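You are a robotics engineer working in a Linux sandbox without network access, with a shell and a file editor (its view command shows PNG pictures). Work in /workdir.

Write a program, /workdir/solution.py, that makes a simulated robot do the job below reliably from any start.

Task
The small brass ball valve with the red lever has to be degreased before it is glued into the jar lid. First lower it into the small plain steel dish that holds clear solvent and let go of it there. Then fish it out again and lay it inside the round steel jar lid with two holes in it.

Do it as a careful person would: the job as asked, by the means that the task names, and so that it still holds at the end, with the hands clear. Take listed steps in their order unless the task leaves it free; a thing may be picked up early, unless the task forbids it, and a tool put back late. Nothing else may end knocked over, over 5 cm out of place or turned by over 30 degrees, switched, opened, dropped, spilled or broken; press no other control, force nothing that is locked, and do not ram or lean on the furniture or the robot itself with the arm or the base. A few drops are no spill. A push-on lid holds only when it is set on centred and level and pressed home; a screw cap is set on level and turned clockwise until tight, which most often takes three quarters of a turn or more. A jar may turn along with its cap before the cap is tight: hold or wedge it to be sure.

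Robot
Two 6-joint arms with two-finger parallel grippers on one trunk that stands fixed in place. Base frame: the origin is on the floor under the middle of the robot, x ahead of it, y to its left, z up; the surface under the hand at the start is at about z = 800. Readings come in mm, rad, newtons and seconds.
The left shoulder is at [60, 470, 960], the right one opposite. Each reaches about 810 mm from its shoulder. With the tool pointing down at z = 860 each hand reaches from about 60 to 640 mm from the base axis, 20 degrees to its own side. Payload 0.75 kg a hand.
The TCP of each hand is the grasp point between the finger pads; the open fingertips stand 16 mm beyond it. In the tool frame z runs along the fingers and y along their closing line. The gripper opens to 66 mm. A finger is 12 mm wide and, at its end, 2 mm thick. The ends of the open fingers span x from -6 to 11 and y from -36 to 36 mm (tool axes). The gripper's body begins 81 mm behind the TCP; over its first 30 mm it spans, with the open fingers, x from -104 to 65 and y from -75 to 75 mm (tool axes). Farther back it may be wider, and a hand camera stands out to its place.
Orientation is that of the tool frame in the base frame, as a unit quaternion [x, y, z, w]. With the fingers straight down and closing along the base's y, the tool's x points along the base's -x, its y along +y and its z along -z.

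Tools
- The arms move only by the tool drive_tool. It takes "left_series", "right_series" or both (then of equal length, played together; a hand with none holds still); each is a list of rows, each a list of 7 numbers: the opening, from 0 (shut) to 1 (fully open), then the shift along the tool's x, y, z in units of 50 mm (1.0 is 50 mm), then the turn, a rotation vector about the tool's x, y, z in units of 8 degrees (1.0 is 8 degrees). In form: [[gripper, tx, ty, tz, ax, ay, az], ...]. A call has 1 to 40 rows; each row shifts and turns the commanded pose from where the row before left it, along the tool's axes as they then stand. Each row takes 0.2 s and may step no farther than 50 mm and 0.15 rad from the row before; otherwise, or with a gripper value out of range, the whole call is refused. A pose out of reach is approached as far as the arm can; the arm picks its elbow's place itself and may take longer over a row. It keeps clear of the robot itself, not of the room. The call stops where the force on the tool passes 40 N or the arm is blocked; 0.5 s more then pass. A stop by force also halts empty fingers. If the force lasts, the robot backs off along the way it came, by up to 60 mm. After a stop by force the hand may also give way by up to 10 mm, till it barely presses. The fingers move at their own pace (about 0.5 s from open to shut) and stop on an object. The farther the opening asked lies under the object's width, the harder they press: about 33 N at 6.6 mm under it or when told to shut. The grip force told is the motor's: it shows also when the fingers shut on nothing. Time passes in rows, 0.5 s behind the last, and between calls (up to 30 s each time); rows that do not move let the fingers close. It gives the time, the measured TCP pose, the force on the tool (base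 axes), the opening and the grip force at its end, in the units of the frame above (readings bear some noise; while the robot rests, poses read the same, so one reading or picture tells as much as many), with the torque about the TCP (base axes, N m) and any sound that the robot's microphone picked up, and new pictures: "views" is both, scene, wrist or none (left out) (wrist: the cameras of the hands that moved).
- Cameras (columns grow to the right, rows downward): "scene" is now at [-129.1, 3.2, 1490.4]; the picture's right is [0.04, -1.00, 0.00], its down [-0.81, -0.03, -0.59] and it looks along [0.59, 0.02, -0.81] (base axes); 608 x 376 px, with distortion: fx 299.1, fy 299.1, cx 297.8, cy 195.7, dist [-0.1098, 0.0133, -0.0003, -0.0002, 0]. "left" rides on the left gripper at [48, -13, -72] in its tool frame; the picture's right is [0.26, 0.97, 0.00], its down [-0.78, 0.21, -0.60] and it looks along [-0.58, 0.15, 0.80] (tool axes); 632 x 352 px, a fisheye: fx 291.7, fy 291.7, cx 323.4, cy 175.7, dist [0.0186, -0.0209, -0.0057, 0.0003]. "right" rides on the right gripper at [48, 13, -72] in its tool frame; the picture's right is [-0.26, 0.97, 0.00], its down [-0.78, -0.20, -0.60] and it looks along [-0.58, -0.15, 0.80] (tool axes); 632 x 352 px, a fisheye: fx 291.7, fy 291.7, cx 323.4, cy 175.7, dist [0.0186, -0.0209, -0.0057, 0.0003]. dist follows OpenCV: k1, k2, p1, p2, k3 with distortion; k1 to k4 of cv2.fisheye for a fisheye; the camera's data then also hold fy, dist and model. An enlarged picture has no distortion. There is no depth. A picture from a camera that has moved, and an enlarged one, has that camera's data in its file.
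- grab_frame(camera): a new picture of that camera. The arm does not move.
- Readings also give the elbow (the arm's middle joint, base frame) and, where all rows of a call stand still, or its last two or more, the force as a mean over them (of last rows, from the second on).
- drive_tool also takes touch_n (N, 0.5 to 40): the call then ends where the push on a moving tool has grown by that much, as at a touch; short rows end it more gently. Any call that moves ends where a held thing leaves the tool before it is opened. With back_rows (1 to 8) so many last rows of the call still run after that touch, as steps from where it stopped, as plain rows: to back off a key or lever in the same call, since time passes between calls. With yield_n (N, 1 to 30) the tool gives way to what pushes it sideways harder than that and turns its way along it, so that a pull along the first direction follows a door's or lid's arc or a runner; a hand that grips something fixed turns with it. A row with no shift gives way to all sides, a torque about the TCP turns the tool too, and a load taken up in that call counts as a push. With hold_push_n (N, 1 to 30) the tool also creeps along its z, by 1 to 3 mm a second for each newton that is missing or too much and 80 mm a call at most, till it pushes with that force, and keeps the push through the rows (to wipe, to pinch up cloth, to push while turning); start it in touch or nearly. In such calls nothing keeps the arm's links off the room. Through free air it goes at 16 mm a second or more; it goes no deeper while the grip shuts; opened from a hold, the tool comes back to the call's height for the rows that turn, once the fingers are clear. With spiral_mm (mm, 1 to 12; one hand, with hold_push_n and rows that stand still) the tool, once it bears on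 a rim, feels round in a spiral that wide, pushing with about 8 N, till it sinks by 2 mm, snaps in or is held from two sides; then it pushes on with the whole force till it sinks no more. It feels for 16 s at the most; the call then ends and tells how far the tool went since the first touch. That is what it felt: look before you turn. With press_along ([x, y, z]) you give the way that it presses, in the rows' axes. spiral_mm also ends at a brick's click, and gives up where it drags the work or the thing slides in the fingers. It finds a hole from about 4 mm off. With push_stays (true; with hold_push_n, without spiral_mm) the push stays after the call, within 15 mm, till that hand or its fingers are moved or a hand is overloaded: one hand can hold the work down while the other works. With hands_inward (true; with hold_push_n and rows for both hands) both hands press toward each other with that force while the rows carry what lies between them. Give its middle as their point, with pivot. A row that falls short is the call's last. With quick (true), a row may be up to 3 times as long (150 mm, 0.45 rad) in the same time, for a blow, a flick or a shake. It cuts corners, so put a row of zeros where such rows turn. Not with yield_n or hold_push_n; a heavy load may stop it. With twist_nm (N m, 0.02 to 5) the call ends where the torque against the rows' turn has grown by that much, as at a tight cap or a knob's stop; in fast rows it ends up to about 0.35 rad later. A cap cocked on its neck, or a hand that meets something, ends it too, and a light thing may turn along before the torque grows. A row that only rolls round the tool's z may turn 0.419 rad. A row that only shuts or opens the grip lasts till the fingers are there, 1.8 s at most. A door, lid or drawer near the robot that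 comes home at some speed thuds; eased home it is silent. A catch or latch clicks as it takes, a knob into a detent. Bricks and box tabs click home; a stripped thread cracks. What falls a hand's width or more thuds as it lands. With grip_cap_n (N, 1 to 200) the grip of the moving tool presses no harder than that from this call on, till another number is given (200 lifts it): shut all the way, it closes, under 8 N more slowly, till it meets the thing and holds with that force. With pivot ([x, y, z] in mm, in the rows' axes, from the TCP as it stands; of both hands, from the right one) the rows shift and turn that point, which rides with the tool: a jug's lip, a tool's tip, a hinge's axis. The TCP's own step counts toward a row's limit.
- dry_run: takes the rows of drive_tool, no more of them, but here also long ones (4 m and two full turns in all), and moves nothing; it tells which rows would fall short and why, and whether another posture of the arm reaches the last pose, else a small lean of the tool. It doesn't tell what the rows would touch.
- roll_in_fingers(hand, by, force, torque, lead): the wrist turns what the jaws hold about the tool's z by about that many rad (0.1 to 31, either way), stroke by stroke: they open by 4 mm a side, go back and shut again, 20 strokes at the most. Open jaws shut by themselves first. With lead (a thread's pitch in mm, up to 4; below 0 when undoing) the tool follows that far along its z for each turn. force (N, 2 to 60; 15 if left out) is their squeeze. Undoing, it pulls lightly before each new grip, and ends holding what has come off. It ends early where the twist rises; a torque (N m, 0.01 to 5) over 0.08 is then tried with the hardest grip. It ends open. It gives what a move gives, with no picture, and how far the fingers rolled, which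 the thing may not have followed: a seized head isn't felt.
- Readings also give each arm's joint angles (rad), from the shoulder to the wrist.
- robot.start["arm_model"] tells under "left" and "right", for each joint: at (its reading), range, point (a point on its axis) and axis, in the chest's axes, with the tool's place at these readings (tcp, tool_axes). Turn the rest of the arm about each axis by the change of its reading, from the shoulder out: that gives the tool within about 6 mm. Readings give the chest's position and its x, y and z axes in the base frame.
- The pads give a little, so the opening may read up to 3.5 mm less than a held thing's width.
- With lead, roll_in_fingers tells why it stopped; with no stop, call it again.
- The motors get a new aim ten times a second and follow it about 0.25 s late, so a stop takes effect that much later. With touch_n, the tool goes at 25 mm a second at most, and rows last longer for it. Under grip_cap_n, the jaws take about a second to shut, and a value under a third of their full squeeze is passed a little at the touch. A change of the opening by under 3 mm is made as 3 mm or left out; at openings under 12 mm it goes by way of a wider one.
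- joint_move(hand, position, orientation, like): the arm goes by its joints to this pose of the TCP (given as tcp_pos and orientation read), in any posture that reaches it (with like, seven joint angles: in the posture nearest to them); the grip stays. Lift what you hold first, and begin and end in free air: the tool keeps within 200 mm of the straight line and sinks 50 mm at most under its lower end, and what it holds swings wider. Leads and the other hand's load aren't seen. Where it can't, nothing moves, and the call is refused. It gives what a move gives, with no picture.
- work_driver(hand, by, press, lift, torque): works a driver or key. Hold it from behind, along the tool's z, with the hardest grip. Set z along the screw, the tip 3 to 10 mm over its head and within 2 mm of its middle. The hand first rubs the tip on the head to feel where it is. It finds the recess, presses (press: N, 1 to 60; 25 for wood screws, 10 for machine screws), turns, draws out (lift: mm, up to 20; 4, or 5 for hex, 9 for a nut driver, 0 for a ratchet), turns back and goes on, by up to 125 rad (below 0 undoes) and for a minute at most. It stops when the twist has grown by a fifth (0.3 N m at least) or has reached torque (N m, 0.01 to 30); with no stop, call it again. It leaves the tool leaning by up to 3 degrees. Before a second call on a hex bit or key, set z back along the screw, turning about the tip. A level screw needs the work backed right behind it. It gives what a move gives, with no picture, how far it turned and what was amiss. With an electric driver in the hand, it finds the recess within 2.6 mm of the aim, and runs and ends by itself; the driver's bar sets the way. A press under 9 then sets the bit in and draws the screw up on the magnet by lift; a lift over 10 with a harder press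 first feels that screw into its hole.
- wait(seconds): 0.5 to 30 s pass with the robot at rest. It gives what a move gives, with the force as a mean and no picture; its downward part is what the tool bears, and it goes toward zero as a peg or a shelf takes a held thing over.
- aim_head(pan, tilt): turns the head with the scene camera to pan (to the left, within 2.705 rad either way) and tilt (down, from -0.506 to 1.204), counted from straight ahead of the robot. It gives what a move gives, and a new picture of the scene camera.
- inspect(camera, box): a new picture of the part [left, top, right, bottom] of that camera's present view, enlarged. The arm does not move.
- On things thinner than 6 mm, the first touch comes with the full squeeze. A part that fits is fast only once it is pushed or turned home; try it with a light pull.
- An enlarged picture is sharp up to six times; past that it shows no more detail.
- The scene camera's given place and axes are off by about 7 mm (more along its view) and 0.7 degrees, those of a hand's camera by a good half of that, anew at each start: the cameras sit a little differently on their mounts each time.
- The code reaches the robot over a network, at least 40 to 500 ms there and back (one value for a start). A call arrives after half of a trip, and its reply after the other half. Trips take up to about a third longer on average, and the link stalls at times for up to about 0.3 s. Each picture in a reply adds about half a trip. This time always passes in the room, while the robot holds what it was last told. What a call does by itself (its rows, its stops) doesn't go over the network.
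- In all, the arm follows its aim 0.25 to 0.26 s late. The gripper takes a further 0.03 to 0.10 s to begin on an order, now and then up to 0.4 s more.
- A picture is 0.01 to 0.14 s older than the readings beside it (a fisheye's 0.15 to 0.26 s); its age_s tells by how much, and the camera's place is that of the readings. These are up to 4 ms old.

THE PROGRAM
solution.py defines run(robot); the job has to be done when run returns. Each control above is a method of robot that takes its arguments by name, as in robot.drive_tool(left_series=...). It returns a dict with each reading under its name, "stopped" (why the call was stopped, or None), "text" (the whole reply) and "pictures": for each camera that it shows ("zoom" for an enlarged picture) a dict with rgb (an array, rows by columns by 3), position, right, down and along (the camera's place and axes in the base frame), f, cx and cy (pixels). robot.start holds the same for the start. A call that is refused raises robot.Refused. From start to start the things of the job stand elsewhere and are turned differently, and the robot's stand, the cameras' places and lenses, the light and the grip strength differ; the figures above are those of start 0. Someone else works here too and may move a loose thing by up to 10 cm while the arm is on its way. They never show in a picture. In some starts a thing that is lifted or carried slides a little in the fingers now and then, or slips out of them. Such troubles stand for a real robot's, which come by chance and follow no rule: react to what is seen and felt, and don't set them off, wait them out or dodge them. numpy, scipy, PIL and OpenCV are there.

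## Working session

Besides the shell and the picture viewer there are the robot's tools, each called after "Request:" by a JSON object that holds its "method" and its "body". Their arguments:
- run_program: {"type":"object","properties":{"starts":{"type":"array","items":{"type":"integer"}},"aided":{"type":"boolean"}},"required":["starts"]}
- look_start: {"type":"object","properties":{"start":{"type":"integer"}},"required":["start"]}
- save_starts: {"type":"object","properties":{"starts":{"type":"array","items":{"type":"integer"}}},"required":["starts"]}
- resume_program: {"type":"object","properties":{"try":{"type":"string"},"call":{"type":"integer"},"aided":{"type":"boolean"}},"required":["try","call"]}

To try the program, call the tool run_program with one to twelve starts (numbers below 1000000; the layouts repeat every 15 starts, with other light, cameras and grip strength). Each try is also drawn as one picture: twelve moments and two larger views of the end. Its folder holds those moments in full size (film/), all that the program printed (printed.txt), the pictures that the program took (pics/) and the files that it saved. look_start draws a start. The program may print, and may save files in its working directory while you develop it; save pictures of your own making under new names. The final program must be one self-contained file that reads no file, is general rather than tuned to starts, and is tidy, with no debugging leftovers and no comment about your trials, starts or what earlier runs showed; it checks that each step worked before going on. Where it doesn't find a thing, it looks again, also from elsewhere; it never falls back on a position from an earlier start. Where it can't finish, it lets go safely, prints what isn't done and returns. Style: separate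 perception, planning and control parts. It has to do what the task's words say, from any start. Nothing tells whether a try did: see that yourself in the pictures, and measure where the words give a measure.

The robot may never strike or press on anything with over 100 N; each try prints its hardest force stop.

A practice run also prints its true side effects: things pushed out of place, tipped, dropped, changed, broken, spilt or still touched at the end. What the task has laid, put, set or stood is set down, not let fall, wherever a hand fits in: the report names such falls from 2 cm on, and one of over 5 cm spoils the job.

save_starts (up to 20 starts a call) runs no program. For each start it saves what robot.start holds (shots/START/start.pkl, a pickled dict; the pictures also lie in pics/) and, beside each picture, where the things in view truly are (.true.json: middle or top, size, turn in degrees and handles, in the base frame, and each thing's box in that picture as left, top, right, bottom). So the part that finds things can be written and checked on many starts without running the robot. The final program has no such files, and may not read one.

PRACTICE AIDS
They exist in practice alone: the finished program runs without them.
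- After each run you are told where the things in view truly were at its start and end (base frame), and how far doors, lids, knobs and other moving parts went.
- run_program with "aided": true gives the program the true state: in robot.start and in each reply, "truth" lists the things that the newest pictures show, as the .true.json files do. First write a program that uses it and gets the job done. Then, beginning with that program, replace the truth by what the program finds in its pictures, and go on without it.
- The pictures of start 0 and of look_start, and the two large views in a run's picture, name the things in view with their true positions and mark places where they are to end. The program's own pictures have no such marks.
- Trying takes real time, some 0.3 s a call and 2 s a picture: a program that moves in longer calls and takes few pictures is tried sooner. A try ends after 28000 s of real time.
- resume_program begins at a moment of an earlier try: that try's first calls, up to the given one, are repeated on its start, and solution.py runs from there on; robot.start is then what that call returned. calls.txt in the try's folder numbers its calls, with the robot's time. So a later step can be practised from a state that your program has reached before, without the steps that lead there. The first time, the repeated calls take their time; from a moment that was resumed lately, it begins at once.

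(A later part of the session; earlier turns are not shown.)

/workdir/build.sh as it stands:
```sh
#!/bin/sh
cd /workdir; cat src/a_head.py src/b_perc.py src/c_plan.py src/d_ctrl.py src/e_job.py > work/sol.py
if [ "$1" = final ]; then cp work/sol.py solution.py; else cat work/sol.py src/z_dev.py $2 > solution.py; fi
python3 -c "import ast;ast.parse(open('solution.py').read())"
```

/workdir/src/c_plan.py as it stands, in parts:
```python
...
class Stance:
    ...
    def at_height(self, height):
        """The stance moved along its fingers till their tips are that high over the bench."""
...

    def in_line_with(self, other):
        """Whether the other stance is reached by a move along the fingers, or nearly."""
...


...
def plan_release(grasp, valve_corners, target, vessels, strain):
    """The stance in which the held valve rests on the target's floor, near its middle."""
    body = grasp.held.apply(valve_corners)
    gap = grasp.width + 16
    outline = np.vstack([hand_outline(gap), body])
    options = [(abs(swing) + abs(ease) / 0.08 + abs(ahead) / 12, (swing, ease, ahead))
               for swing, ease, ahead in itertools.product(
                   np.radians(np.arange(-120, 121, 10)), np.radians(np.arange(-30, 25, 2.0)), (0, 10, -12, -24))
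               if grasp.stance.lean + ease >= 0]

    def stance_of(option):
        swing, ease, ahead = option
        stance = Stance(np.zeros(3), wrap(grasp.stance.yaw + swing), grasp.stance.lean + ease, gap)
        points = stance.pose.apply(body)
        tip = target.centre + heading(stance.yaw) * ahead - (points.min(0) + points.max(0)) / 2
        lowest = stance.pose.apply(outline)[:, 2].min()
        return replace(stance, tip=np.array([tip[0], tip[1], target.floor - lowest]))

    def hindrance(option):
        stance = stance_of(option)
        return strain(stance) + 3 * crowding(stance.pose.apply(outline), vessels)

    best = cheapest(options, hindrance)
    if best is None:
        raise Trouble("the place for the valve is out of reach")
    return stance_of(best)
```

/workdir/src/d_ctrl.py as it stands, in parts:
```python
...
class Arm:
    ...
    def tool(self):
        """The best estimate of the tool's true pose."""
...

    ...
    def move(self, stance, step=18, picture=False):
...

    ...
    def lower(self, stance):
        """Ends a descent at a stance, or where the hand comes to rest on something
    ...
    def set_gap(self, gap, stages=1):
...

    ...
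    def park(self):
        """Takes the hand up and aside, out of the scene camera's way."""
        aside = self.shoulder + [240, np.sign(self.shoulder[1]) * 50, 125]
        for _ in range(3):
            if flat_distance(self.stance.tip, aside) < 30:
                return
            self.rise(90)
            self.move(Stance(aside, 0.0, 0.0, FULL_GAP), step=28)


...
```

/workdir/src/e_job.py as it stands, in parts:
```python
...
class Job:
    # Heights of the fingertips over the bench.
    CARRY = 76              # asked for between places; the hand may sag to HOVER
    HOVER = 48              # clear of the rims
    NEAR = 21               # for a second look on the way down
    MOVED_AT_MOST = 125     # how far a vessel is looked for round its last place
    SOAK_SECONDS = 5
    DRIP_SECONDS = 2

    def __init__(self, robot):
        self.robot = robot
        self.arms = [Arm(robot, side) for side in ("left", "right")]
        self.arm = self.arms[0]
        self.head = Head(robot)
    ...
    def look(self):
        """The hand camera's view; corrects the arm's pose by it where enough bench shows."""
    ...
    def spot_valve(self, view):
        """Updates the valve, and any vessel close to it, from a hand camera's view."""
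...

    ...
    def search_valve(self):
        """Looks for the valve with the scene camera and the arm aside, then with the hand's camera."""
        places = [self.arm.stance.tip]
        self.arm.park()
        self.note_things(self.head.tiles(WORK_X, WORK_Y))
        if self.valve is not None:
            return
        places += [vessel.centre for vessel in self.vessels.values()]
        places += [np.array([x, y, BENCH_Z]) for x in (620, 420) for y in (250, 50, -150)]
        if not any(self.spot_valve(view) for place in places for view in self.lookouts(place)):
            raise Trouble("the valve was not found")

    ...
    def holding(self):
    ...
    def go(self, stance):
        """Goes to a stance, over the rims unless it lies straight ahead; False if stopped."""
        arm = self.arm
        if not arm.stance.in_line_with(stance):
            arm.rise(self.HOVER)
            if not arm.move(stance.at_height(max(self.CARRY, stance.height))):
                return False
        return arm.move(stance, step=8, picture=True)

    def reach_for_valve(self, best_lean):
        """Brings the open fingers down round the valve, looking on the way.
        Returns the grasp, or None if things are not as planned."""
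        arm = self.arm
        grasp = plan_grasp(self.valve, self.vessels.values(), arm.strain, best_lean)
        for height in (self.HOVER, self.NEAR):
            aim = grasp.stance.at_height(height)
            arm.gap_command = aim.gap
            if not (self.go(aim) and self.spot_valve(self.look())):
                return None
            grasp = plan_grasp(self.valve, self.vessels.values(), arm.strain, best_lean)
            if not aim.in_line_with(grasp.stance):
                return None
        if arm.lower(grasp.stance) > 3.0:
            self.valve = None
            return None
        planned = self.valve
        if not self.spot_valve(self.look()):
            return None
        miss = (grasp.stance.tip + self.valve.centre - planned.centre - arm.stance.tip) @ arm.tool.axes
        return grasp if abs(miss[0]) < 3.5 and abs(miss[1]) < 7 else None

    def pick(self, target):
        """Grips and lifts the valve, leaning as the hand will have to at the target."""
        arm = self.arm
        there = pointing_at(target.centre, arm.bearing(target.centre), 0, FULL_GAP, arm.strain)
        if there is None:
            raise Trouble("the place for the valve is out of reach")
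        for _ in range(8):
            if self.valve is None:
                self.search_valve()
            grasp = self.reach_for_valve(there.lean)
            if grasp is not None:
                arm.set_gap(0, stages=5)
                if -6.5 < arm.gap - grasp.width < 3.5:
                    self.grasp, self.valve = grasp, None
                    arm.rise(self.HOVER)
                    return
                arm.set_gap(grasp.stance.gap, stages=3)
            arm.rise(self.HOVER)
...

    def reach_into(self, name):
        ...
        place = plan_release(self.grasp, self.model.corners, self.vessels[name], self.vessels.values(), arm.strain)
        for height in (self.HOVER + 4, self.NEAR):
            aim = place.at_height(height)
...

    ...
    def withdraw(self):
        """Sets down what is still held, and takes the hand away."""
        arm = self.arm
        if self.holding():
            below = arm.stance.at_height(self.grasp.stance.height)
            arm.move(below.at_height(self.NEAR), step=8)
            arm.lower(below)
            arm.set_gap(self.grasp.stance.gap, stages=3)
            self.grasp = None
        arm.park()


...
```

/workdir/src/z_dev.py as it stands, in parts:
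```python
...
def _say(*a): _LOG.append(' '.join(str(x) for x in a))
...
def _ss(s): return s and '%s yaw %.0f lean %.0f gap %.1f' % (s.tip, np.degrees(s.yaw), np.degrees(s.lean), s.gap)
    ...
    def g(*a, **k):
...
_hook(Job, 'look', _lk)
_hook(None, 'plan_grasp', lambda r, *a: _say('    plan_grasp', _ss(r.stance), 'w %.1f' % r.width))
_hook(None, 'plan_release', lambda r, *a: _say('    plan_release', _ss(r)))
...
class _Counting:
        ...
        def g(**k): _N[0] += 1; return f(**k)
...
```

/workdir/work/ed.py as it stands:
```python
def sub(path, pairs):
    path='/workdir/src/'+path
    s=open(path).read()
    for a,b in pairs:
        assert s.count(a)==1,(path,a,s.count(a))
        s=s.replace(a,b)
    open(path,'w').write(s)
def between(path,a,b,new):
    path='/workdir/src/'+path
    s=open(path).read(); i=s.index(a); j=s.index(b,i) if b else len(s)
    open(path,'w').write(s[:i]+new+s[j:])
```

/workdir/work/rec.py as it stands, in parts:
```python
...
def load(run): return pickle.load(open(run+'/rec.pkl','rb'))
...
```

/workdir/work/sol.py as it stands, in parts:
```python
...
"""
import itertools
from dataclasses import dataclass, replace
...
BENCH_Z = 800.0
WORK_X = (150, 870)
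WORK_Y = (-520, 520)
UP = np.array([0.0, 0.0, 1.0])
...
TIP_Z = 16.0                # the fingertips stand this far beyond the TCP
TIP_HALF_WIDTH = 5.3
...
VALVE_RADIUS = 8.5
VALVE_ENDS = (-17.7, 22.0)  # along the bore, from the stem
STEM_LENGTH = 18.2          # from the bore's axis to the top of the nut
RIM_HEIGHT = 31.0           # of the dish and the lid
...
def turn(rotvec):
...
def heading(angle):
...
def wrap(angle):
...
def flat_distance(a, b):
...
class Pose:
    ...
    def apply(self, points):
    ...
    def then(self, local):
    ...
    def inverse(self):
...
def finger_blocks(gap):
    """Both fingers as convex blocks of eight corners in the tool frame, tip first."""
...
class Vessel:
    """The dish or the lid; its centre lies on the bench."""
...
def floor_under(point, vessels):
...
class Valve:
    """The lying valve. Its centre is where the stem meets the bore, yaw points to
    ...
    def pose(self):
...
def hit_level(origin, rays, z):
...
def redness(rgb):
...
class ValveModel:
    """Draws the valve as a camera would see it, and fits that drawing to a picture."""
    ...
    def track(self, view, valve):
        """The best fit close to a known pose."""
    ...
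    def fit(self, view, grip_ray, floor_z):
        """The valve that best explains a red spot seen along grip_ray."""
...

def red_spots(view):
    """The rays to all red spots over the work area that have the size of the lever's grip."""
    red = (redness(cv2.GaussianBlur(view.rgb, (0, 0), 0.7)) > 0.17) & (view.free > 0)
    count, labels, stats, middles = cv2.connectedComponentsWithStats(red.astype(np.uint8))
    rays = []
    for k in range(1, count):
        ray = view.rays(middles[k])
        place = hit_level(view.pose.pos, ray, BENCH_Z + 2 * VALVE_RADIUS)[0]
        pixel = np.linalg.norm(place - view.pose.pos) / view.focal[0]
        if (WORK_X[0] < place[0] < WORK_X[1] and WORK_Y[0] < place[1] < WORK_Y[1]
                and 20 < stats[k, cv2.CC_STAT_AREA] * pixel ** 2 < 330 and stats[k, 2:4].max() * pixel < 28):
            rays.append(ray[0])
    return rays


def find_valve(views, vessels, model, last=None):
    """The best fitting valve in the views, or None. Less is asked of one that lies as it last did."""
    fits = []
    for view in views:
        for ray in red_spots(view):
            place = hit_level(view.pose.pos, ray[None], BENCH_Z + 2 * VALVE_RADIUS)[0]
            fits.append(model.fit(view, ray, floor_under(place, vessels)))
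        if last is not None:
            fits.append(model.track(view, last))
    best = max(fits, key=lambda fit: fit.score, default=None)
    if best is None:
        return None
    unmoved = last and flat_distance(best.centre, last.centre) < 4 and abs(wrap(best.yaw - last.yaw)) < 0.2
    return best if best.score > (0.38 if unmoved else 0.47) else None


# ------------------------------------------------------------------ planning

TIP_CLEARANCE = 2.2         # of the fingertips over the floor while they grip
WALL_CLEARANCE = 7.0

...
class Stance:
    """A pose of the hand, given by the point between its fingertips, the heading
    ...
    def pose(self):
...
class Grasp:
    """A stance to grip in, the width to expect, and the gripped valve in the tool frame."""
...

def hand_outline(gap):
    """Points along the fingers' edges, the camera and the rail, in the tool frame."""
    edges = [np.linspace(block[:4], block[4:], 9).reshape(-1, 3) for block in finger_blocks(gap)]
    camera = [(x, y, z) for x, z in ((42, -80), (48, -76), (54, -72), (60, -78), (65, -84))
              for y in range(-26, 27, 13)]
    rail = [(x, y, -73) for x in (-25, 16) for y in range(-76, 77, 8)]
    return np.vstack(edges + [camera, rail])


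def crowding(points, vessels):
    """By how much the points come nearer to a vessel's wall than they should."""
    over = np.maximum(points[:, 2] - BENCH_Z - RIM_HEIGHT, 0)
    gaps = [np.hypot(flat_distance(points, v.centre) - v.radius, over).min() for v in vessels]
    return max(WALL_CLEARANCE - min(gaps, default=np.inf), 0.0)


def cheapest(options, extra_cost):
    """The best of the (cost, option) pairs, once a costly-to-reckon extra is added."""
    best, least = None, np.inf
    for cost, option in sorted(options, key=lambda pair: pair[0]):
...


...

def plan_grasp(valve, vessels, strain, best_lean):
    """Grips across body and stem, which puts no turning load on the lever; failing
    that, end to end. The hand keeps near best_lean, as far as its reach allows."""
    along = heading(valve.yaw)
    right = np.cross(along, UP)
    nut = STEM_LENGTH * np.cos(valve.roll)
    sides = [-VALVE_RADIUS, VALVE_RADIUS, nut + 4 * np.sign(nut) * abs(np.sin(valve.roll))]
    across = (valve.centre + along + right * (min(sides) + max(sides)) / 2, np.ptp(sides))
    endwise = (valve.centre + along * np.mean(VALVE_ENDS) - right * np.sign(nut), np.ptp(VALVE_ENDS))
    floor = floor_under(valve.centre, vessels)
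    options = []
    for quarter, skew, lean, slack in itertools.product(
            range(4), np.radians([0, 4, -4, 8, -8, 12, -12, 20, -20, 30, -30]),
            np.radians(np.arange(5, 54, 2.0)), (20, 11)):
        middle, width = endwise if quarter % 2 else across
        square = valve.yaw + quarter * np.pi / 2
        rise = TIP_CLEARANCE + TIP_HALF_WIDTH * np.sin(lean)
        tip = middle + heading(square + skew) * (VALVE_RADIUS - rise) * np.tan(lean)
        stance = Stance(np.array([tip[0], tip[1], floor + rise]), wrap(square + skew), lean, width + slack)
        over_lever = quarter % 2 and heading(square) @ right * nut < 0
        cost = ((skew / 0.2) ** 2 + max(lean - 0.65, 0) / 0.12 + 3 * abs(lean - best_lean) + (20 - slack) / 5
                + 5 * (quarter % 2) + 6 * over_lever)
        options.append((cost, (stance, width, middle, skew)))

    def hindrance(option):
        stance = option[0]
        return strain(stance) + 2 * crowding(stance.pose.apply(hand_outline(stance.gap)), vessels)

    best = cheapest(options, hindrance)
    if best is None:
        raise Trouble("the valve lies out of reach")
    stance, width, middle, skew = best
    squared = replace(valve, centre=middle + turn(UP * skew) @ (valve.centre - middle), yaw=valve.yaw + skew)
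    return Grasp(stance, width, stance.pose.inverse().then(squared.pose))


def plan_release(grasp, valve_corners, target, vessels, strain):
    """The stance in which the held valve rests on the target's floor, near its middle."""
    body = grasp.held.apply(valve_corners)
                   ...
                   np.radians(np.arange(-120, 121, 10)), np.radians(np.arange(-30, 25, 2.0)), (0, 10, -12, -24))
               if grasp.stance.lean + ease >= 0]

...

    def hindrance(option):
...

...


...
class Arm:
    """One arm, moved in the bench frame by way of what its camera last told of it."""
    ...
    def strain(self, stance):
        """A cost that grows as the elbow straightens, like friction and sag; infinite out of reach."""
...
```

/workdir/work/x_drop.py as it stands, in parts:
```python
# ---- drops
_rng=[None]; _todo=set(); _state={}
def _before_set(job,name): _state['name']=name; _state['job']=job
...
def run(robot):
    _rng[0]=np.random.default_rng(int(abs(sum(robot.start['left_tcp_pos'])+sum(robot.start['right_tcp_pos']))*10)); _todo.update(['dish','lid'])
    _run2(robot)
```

View /workdir/work/m.png

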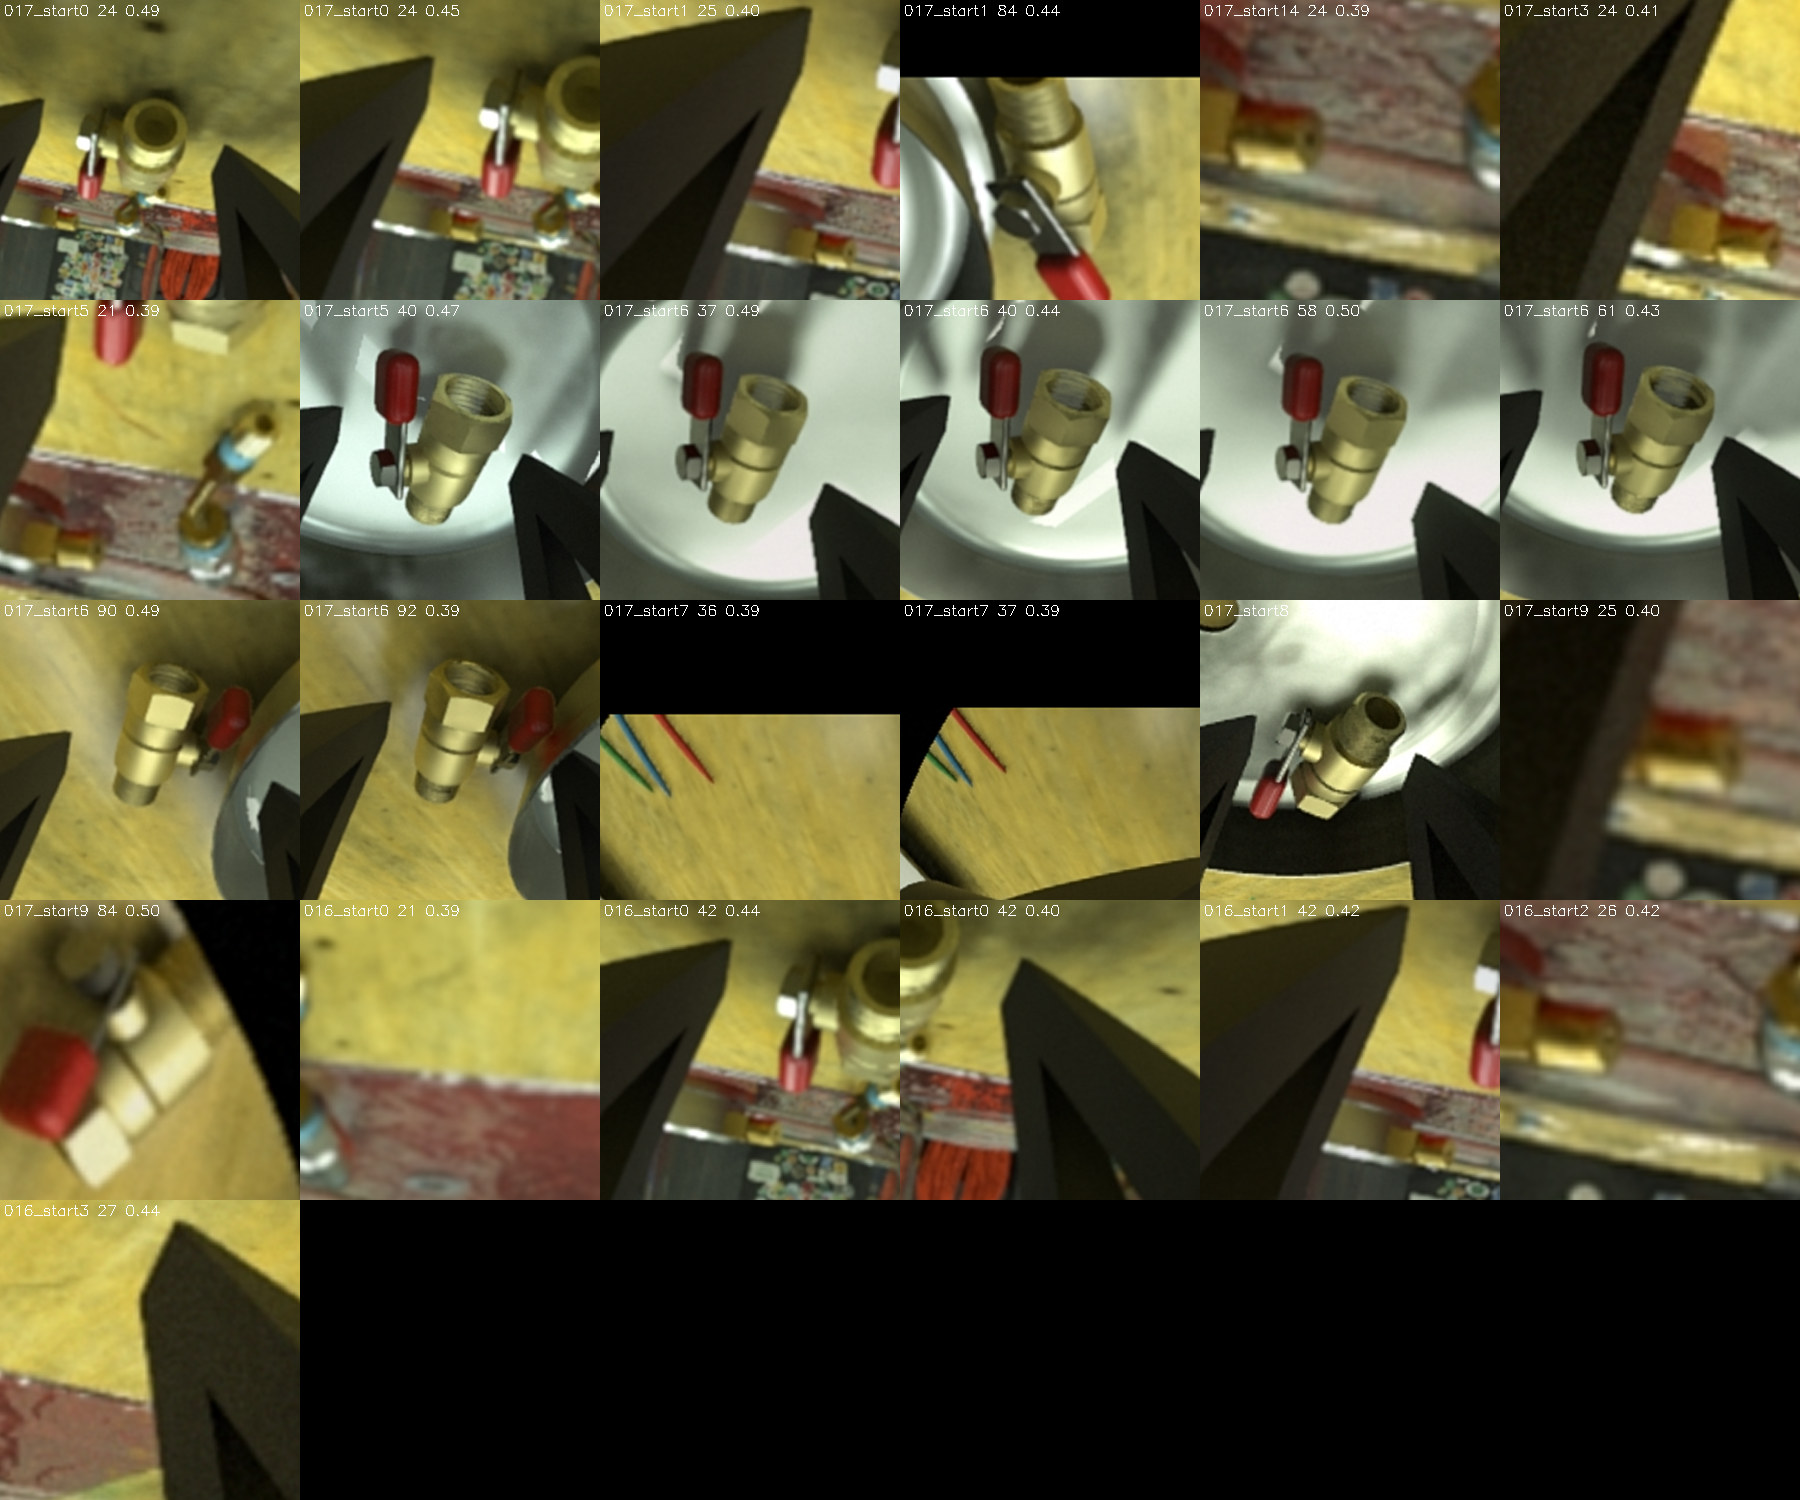

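```bash
cd /workdir && python3 - <<'E'
import sys; sys.path.insert(0,'work')
from ed import *
between('b_perc.py','def red_spots(',None,'''def red_spots(view):
    """The rays to the red spots that have the size of the lever's grip, where the
    work area is seen from near and steep enough to judge them."""
    red = (redness(cv2.GaussianBlur(view.rgb, (0, 0), 0.7)) > 0.17) & (view.free > 0)
    count, _, stats, middles = cv2.connectedComponentsWithStats(red.astype(np.uint8))
    rays = []
    for k in range(1, count):
        ray = view.rays(middles[k])[0]
        place = hit_level(view.pose.pos, ray[None], BENCH_Z + 2 * VALVE_RADIUS)[0]
        pixel = np.linalg.norm(place - view.pose.pos) / view.focal[0]
        in_area = WORK_X[0] < place[0] < WORK_X[1] and WORK_Y[0] < place[1] < WORK_Y[1]
        sized = 20 < stats[k, cv2.CC_STAT_AREA] * pixel ** 2 < 330 and stats[k, 2:4].max() * pixel < 28
        if in_area and sized and pixel < 1.0 and ray[2] < -0.24:
            rays.append(ray)
    return rays


def find_valve(views, vessels, model, last=None):
    """The best fitting valve in the views, or None. Less is asked of one that lies as it last did."""
    fits = []
    for view in views:
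        for ray in red_spots(view):
            place = hit_level(view.pose.pos, ray[None], BENCH_Z + 2 * VALVE_RADIUS)[0]
            fits.append(model.fit(view, ray, floor_under(place, vessels)))
        if last is not None:
            fits.append(model.track(view, last))

    def merit(fit):
        unmoved = last and flat_distance(fit.centre, last.centre) < 4 and abs(wrap(fit.yaw - last.yaw)) < 0.2
        return fit.score + (0.1 if unmoved else 0.0)

    return max((fit for fit in fits if merit(fit) > 0.48), key=merit, default=None)


''')
between('c_plan.py','def hand_outline(','def cheapest(','''def hand_outline(gap):
    """Points along the fingers' edges, across their gap, and on the camera and the body, in the tool frame."""
    edges = [np.linspace(block[:4], block[4:], 12).reshape(-1, 3) for block in finger_blocks(gap)]
    between = [(x, y, z) for x in (-TIP_HALF_WIDTH, TIP_HALF_WIDTH) for z in (0, TIP_Z)
               for y in np.linspace(-gap / 2, gap / 2, 30)]
    camera = [(x, y, z) for x, z in ((42, -80), (48, -76), (54, -72), (60, -78), (65, -84), (-104, -81))
              for y in range(-26, 27, 13)]
    rail = [(x, y, -73) for x in (-25, 16) for y in range(-76, 77, 8)]
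    return np.vstack(edges + [between, camera, rail])


def crowding(points, vessels):
    """By how much the points come nearer to a vessel's wall than they should; infinite where they touch."""
    over = np.maximum(points[:, 2] - BENCH_Z - RIM_HEIGHT, 0)
    room = min(np.hypot(flat_distance(points, vessel.centre) - vessel.radius, over).min() for vessel in vessels)
    return max(WALL_CLEARANCE - room, 0.0) if room > 1.5 else np.inf


''')
between('c_plan.py','def plan_grasp(','def plan_release(','''def plan_grasp(valve, vessels, strain, best_lean):
    """Grips across body and stem, which puts no turning load on the lever; failing
    that, end to end. The hand keeps near best_lean, as far as its reach and the
    walls allow. None if no grasp is free."""
    along = heading(valve.yaw)
    right = np.cross(along, UP)
    nut = STEM_LENGTH * np.cos(valve.roll)
    sides = [-VALVE_RADIUS, VALVE_RADIUS, nut + 4 * np.sign(nut) * abs(np.sin(valve.roll))]
    across = (valve.centre + along + right * (min(sides) + max(sides)) / 2, np.ptp(sides))
    endwise = (valve.centre + along * np.mean(VALVE_ENDS) - right * np.sign(nut), np.ptp(VALVE_ENDS))
    floor = floor_under(valve.centre, vessels)
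    options = []
    for quarter in range(4):
        middle, width = endwise if quarter % 2 else across
        square = valve.yaw + quarter * np.pi / 2
        over_lever = quarter % 2 and heading(square) @ right * nut < 0
        for skew, lean, slack, short in itertools.product(
                np.radians([0, 4, -4, 8, -8, 12, -12, 20, -20, 30, -30]),
                np.radians([*range(-25, 5, 5), *range(5, 60, 2)]), (20, 11), (0, 3)):
            cost = ((skew / 0.2) ** 2 + max(lean - 0.65, 0) / 0.12 + 3 * abs(lean - best_lean) + 3 * (lean < 0)
                    + (20 - slack) / 5 + 2 * short + 5 * (quarter % 2) + 6 * over_lever)
            options.append((cost, (middle, width, wrap(square + skew), skew, lean, slack, short)))

    def stance_of(option):
        middle, width, yaw, _, lean, slack, short = option
        rise = TIP_CLEARANCE + TIP_HALF_WIDTH * abs(np.sin(lean))
        tip = middle + heading(yaw) * ((VALVE_RADIUS - rise) * np.tan(lean) - short * np.sign(lean))
        return Stance(np.array([tip[0], tip[1], floor + rise]), yaw, lean, width + slack)

    best = cheapest(options, lambda option: hindrance(stance_of(option), vessels, strain))
    if best is None:
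        return None
    middle, width, _, skew, *_ = best
    squared = replace(valve, centre=middle + turn(UP * skew) @ (valve.centre - middle), yaw=valve.yaw + skew)
    return Grasp(stance_of(best), width, stance_of(best).pose.inverse().then(squared.pose))


''')
sub('c_plan.py',[('''def cheapest(options''','''def hindrance(stance, vessels, strain, load=()):
    """The cost of a stance for the arm's reach and for the room round the hand and its load."""
    cost = strain(stance)
    if cost < np.inf:
        cost += 2.5 * crowding(stance.pose.apply([*hand_outline(stance.gap), *load]), vessels)
    return cost


def cheapest(options'''),
('''    def hindrance(option):
        stance = stance_of(option)
        return strain(stance) + 3 * crowding(stance.pose.apply(outline), vessels)

    best = cheapest(options, hindrance)
''','''    best = cheapest(options, lambda option: hindrance(stance_of(option), vessels, strain, body))
'''),
("if grasp.stance.lean + ease >= 0]","if grasp.stance.lean + ease >= min(grasp.stance.lean, 0)]"),
])
sub('c_plan.py',[("stance.pose.apply([*hand_outline(stance.gap), *load])","stance.pose.apply(np.vstack([hand_outline(stance.gap), *load]))"),
("hindrance(stance, vessels, strain, load=())","hindrance(stance, vessels, strain, *load)"),
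("def hand_outline(gap):","@functools.lru_cache(8)\ndef hand_outline(gap):")])
sub('a_head.py',[("import itertools","import functools\nimport itertools")])
E
./build.sh; cat > work/t12.py <<'E'
import sys,pickle,time; sys.path.insert(0,'work')
from sol import *
np.set_printoptions(precision=1,suppress=True)
class R: start=pickle.load(open('shots/0/start.pkl','rb'))
a=Arm(R,'left'); vm=ValveModel(); rng=np.random.default_rng(0)
L=[((366,99),(314,-161)),((462,304),(332,4)),((408,220),(320,-46)),((327,147),(330,-187)),((421,256),(301,56))]
for kind in ('in dish','by dish','in lid','by lid'):
    res=[];T=[]
    for k in range(40):
        d,l=L[k%5]; ves=[Vessel(np.array([*d,800.]),65.5,803),Vessel(np.array([*l,800.]),75.5,801.5)]
        v=ves[0 if 'dish' in kind else 1]; yaw=rng.uniform(-np.pi,np.pi); roll=rng.choice([0.1,-2.65]); u=heading(rng.uniform(-np.pi,np.pi))
        pts=Valve(np.zeros(3),yaw,roll).pose.apply(vm.corners); gap=rng.uniform(0,10)
        if kind.startswith('in'): r=max(r for r in np.arange(0,80,.5) if flat_distance(pts+u*r,np.zeros(3)).max()<v.radius-1-gap)
        else: r=min(r for r in np.arange(60,140,.5) if flat_distance(pts+u*r,np.zeros(3)).min()>v.radius+gap+(5 if 'lid' in kind else 0))
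        c=v.centre+u*r; c[2]=floor_under(c,ves)+8.5
        t=time.time(); g=plan_grasp(Valve(c,yaw,roll),ves,a.strain,0.3); T.append(time.time()-t)
        ok=g is not None
        if ok:
            try: plan_release(g,vm.corners,ves[1],ves,a.strain)
            except Trouble: ok='R'
        res.append('-' if not ok else 'R' if ok=='R' else ('e' if g.width>35 else 'a') if g.stance.lean>0 else ('E' if g.width>35 else 'A'))
    print(kind,''.join(res),'max t %.1f'%max(T))
E
python3 work/t12.py
```

```text
in dish aAARAaaAaaReaaaeeeaaaaaaEaAAaARaaRaeEaaA max t 0.5
by dish eaaeaeaaaeaaaaaaaeaaaeEaaaEaaAeaaEaAAaea max t 0.3
in lid -Ae-eaae-eeEE-aeaa-a-aa-aeEa-EaAA-AeaE-E max t 0.5
by lid eaaaeaaaae-aa-eeaeaeaeaaaaaa-a-ae-aaaa-a max t 0.3
```

```bash
cd /workdir && python3 - <<'E'
import sys; sys.path.insert(0,'work')
from ed import *
sub('c_plan.py',[("np.radians(np.arange(-30, 25, 2.0))","np.radians(np.arange(-40, 57, 2.0))"),
("def plan_grasp(valve, vessels, strain, best_lean):","def plan_grasp(valve, vessels, strain, best_lean, under_way=None):"),
('''The hand keeps near best_lean, as far as its reach and the
    walls allow. None if no grasp is free."""''','''The hand keeps near best_lean, and to the stance that it is
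    under way to, as far as its reach and the walls allow. None if no grasp is free."""'''),
('''    best = cheapest(options, lambda option: hindrance(stance_of(option), vessels, strain))
''','''    def extra_cost(option):
        stance = stance_of(option)
        detour = under_way is not None and not under_way.in_line_with(stance)
        return hindrance(stance, vessels, strain) + 3 * detour

    best = cheapest(options, extra_cost)
''')])
between('e_job.py','    def reach_for_valve(','    def pick(','''    def reach_for_valve(self, best_lean):
        """Brings the open fingers down round the valve, looking on the way.
        Returns the grasp, or None if things are not as planned."""
        arm = self.arm
        grasp = plan_grasp(self.valve, self.vessels.values(), arm.strain, best_lean)
        for height in (self.HOVER, self.NEAR):
            if grasp is None:
                break
            aim = grasp.stance.at_height(height)
            arm.gap_command = aim.gap
            if not (self.go(aim) and self.spot_valve(self.look())):
                return None
            grasp = plan_grasp(self.valve, self.vessels.values(), arm.strain, best_lean, aim)
            if grasp is not None and not aim.in_line_with(grasp.stance):
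                return None
        planned, self.valve = self.valve, None
        if grasp is None:
            return None
        arm.gap_command = grasp.stance.gap
        if arm.lower(grasp.stance) > 3.0:
            return None
        self.valve = find_valve([self.look()], self.vessels.values(), self.model, planned)
        moved = (self.valve or planned).centre - planned.centre
        miss = (grasp.stance.tip + moved - arm.stance.tip) @ arm.tool.axes
        return grasp if abs(miss[0]) < 3.5 and abs(miss[1]) < 7 else None

''')
sub('e_job.py',[('''                    self.grasp, self.valve = grasp, None
                    arm.rise(self.HOVER)
''','''                    self.grasp, self.valve = grasp, None
                    arm.rise(self.LOADED_HOVER)
'''),
("for height in (self.HOVER + 4, self.NEAR):","for height in (self.LOADED_HOVER, self.NEAR):"),
('''    HOVER = 48              # clear of the rims
''','''    HOVER = 48              # clear of the rims
    LOADED_HOVER = 53       # with the valve clear of them, too
'''),
("            arm.rise(self.HOVER)\n            if not arm.move(","            arm.rise(self.LOADED_HOVER if self.holding() else self.HOVER)\n            if not arm.move("),
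("        places = [self.arm.stance.tip]\n","        places = [self.arm.stance.at_height(0).tip]\n"),
('''        """Sets down what is still held, and takes the hand away."""
        arm = self.arm
        if self.holding():
            below = arm.stance.at_height(self.grasp.stance.height)
            arm.move(below.at_height(self.NEAR), step=8)
            arm.lower(below)
            arm.set_gap(self.grasp.stance.gap, stages=3)
''','''        """Puts what is still held back where it was taken, and takes the hand away."""
        arm = self.arm
        if self.holding():
            self.go(self.grasp.stance.at_height(self.NEAR))
            arm.lower(self.grasp.stance)
            arm.set_gap(self.grasp.stance.gap, stages=3)
''')])
sub('d_ctrl.py',[("if flat_distance(self.stance.tip, aside) < 30:","if np.linalg.norm(self.stance.tip - aside) < 40:")])
sub('z_dev.py',[("_say('    plan_grasp', _ss(r.stance), 'w %.1f' % r.width)","_say('    plan_grasp', r and _ss(r.stance), r and 'w %.1f' % r.width)")])
E
./build.sh dev work/x_drop.py; python3 work/t12.py; sed -i 's/\*10)); _todo/*10)+SEED); _todo/; s/^_rng=\[None\]; _todo=set(); _state={}/SEED=0; _rng=[None]; _todo=set(); _state={}/' work/x_drop.py; ./build.sh dev work/x_drop.py
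```

```text
in dish aAAAAaaAaaAeaaaeeeaaaaaaEaAAaAAaaAaeEaaA max t 0.5
by dish eaaeaeaaaeaaaaaaaeaaaeEaaaEaaAeaaEaAAaea max t 0.3
in lid -Ae-eaae-eeEE-aeaa-a-aa-aeEa-EaAA-AeaE-E max t 0.5
by lid eaaaeaaaae-aa-eeaeaeaeaaaaaa-a-ae-aaaa-a max t 0.3
```

Request:
{"method": "run_program", "body": {"starts": [0,1,5,6,8,14,11,12,13,15,16,17]}}

```text
start 0: the program ran to its end; ended at 240 s after 118 calls; force stops 0; side effects: valve was dropped, not set down; brass ball valve was let fall 7 cm into its place; picture: runs/018_start0/film.png
truly, at the start (base frame, mm): 
truly, at the end (base frame, mm): brass ball valve middle [328.0, 3.0, 810.0], turned -69.0 degrees; steel solvent dish middle [462.0, 304.0, 816.0], turned -178.0 degrees; steel jar lid middle [332.0, 4.0, 815.0], turned -90.0 degrees; brass lock nut middle [496.0, 560.0, 803.0], turned -50.0 degrees; sandpaper scrap middle [529.0, 528.0, 801.0], its own corners [[487.0, 525.0, 800.0], [521.0, 487.0, 805.0], [570.0, 531.0, 802.0], [535.0, 570.0, 802.0]], 100% lying open
truly, parts that move: red valve lever turns from 90 (shut) to 0 (open) degrees: 24 at the start, 23.9 to 24 on the way, 23.9 at the end
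The valve has slipped out of the fingers; picking it up again.
The valve has slipped out of the fingers; picking it up again.
Done: the valve has been in the solvent and lies in the lid.

start 1: the program ran to its end; ended at 385 s after 199 calls; force stops 0; side effects: none; picture: runs/018_start1/film.png
truly, at the start (base frame, mm): 
truly, at the end (base frame, mm): 
truly, parts that move: red valve lever turns from 90 (shut) to 0 (open) degrees: 24 at the start, 23.8 to 24 on the way, 23.8 at the end
The valve has slipped out of the fingers; picking it up again.
The valve has slipped out of the fingers; picking it up again.
Done: the valve has been in the solvent and lies in the lid.

start 5: the program ran to its end; ended at 440 s after 224 calls; force stops 0; side effects: brass ball valve was let fall 3 cm into its place; picture: runs/018_start5/film.png
truly, at the start (base frame, mm): 
truly, at the end (base frame, mm): 
truly, parts that move: red valve lever turns from 90 (shut) to 0 (open) degrees: 23.7 at the start, 23.7 to 23.7 on the way, 23.7 at the end
The valve has slipped out of the fingers; picking it up again.
The valve has slipped out of the fingers; picking it up again.
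Not done: lay it in the lid (the valve could not be gripped).

start 6: the program ran to its end; ended at 286 s after 125 calls; force stops 0; side effects: none; picture: runs/018_start6/film.png
truly, at the start (base frame, mm): 
truly, at the end (base frame, mm): 
truly, parts that move: red valve lever turns from 90 (shut) to 0 (open) degrees: 23.3 at the start, 23.3 to 23.5 on the way, 23.5 at the end
The valve has slipped out of the fingers; picking it up again.
The valve has slipped out of the fingers; picking it up again.
Done: the valve has been in the solvent and lies in the lid.

start 8: the program ran to its end; ended at 208 s after 103 calls; force stops 0; side effects: none; picture: runs/018_start8/film.png
truly, at the start (base frame, mm): 
truly, at the end (base frame, mm): 
truly, parts that move: red valve lever turns from 90 (shut) to 0 (open) degrees: 24 at the start, 23.5 to 24 on the way, 23.5 at the end
The valve has slipped out of the fingers; picking it up again.
The valve has slipped out of the fingers; picking it up again.
Done: the valve has been in the solvent and lies in the lid.

start 14: the program ran to its end; ended at 228 s after 136 calls; force stops 0; side effects: none; picture: runs/018_start14/film.png
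truly, at the start (base frame, mm): 
truly, at the end (base frame, mm): brass ball valve middle [294.0, -90.0, 810.0], turned -126.0 degrees; steel solvent dish middle [399.0, 340.0, 816.0], turned 122.0 degrees; steel jar lid middle [297.0, -99.0, 815.0], turned -136.0 degrees; brass lock nut middle [446.0, 610.0, 803.0], turned -50.0 degrees; sandpaper scrap middle [479.0, 578.0, 801.0], its own corners [[437.0, 575.0, 800.0], [471.0, 537.0, 805.0], [520.0, 581.0, 802.0], [485.0, 620.0, 802.0]], 100% lying open; blue shop towel middle [605.0, -411.0, 811.0], its own corners [[544.0, -352.0, 803.0], [540.0, -363.0, 808.0], [524.0, -373.0, 810.0], [544.0, -352.0, 818.0]], 29% lying open; hand brush middle [547.0, -743.0, 818.0], turned -86.0 degrees
truly, parts that move: red valve lever turns from 90 (shut) to 0 (open) degrees: 24 at the start, 24 to 24.1 on the way, 24 at the end
The valve has slipped out of the fingers; picking it up again.
The valve has slipped out of the fingers; picking it up again.
Done: the valve has been in the solvent and lies in the lid.

start 11: the program ran to its end; ended at 325 s after 170 calls; force stops 0; side effects: none; picture: runs/018_start11/film.png
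truly, at the start (base frame, mm): 
truly, at the end (base frame, mm): 
truly, parts that move: red valve lever turns from 90 (shut) to 0 (open) degrees: 23.9 at the start, 23.9 to 23.9 on the way, 23.9 at the end
The valve has slipped out of the fingers; picking it up again.
The valve has slipped out of the fingers; picking it up again.
Done: the valve has been in the solvent and lies in the lid.

start 12: the program ran to its end; ended at 240 s after 103 calls; force stops 0; side effects: none; picture: runs/018_start12/film.png
truly, at the start (base frame, mm): 
truly, at the end (base frame, mm): 
truly, parts that move: red valve lever turns from 90 (shut) to 0 (open) degrees: 23.9 at the start, 23.8 to 23.9 on the way, 23.8 at the end
The valve has slipped out of the fingers; picking it up again.
The valve has slipped out of the fingers; picking it up again.
Done: the valve has been in the solvent and lies in the lid.

start 13: the program ran to its end; ended at 238 s after 107 calls; force stops 0; side effects: valve was dropped, not set down; brass ball valve was let fall 5 cm into its place; picture: runs/018_start13/film.png
truly, at the start (base frame, mm): 
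truly, at the end (base frame, mm): brass ball valve middle [346.0, 209.0, 823.0], turned -99.0 degrees; steel solvent dish middle [388.0, 202.0, 816.0], turned 59.0 degrees; steel jar lid middle [258.0, -10.0, 815.0], turned 17.0 degrees; red toothpick middle [510.0, -35.0, 801.0], turned 22.0 degrees; blue toothpick middle [510.0, -51.0, 801.0], turned 14.0 degrees; green toothpick middle [510.0, -67.0, 801.0], turned 31.0 degrees; blue shop towel middle [605.0, -511.0, 811.0], its own corners [[544.0, -452.0, 803.0], [540.0, -463.0, 808.0], [524.0, -473.0, 810.0], [544.0, -452.0, 818.0]], 29% lying open; sandpaper scrap middle [479.0, 478.0, 801.0], its own corners [[437.0, 475.0, 800.0], [471.0, 437.0, 805.0], [520.0, 481.0, 802.0], [485.0, 520.0, 802.0]], 100% lying open
truly, parts that move: red valve lever turns from 90 (shut) to 0 (open) degrees: 24 at the start, 24 to 24 on the way, 24 at the end
The valve has slipped out of the fingers; picking it up again.
Not done: lower the valve into the solvent; lay it in the lid (the valve was not found).

start 15: the program ran to its end; ended at 245 s after 120 calls; force stops 0; side effects: none; picture: runs/018_start15/film.png
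truly, at the start (base frame, mm): 
truly, at the end (base frame, mm): brass ball valve middle [333.0, 10.0, 810.0], turned -122.0 degrees; steel solvent dish middle [461.0, 304.0, 816.0], turned -178.0 degrees; steel jar lid middle [332.0, 4.0, 815.0], turned -90.0 degrees; brass lock nut middle [496.0, 560.0, 803.0], turned -50.0 degrees; sandpaper scrap middle [529.0, 528.0, 801.0], its own corners [[487.0, 525.0, 800.0], [521.0, 487.0, 805.0], [570.0, 531.0, 802.0], [535.0, 570.0, 802.0]], 100% lying open
truly, parts that move: red valve lever turns from 90 (shut) to 0 (open) degrees: 24 at the start, 24 to 24.2 on the way, 24.2 at the end
The valve has slipped out of the fingers; picking it up again.
The valve has slipped out of the fingers; picking it up again.
Done: the valve has been in the solvent and lies in the lid.

start 16: the program ran to its end; ended at 209 s after 119 calls; force stops 0; side effects: valve was dropped, not set down; brass ball valve was let fall 6 cm into its place; picture: runs/018_start16/film.png
truly, at the start (base frame, mm): 
truly, at the end (base frame, mm): 
truly, parts that move: red valve lever turns from 90 (shut) to 0 (open) degrees: 24 at the start, 24 to 24 on the way, 24 at the end
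The valve has slipped out of the fingers; picking it up again.
The valve has slipped out of the fingers; picking it up again.
Done: the valve has been in the solvent and lies in the lid.

start 17: the program ran to its end; ended at 226 s after 125 calls; force stops 0; side effects: none; picture: runs/018_start17/film.png
truly, at the start (base frame, mm): 
truly, at the end (base frame, mm): 
truly, parts that move: red valve lever turns from 90 (shut) to 0 (open) degrees: 24.1 at the start, 24 to 24.1 on the way, 24 at the end
The valve has slipped out of the fingers; picking it up again.
The valve has slipped out of the fingers; picking it up again.
Done: the valve has been in the solvent and lies in the lid.
```

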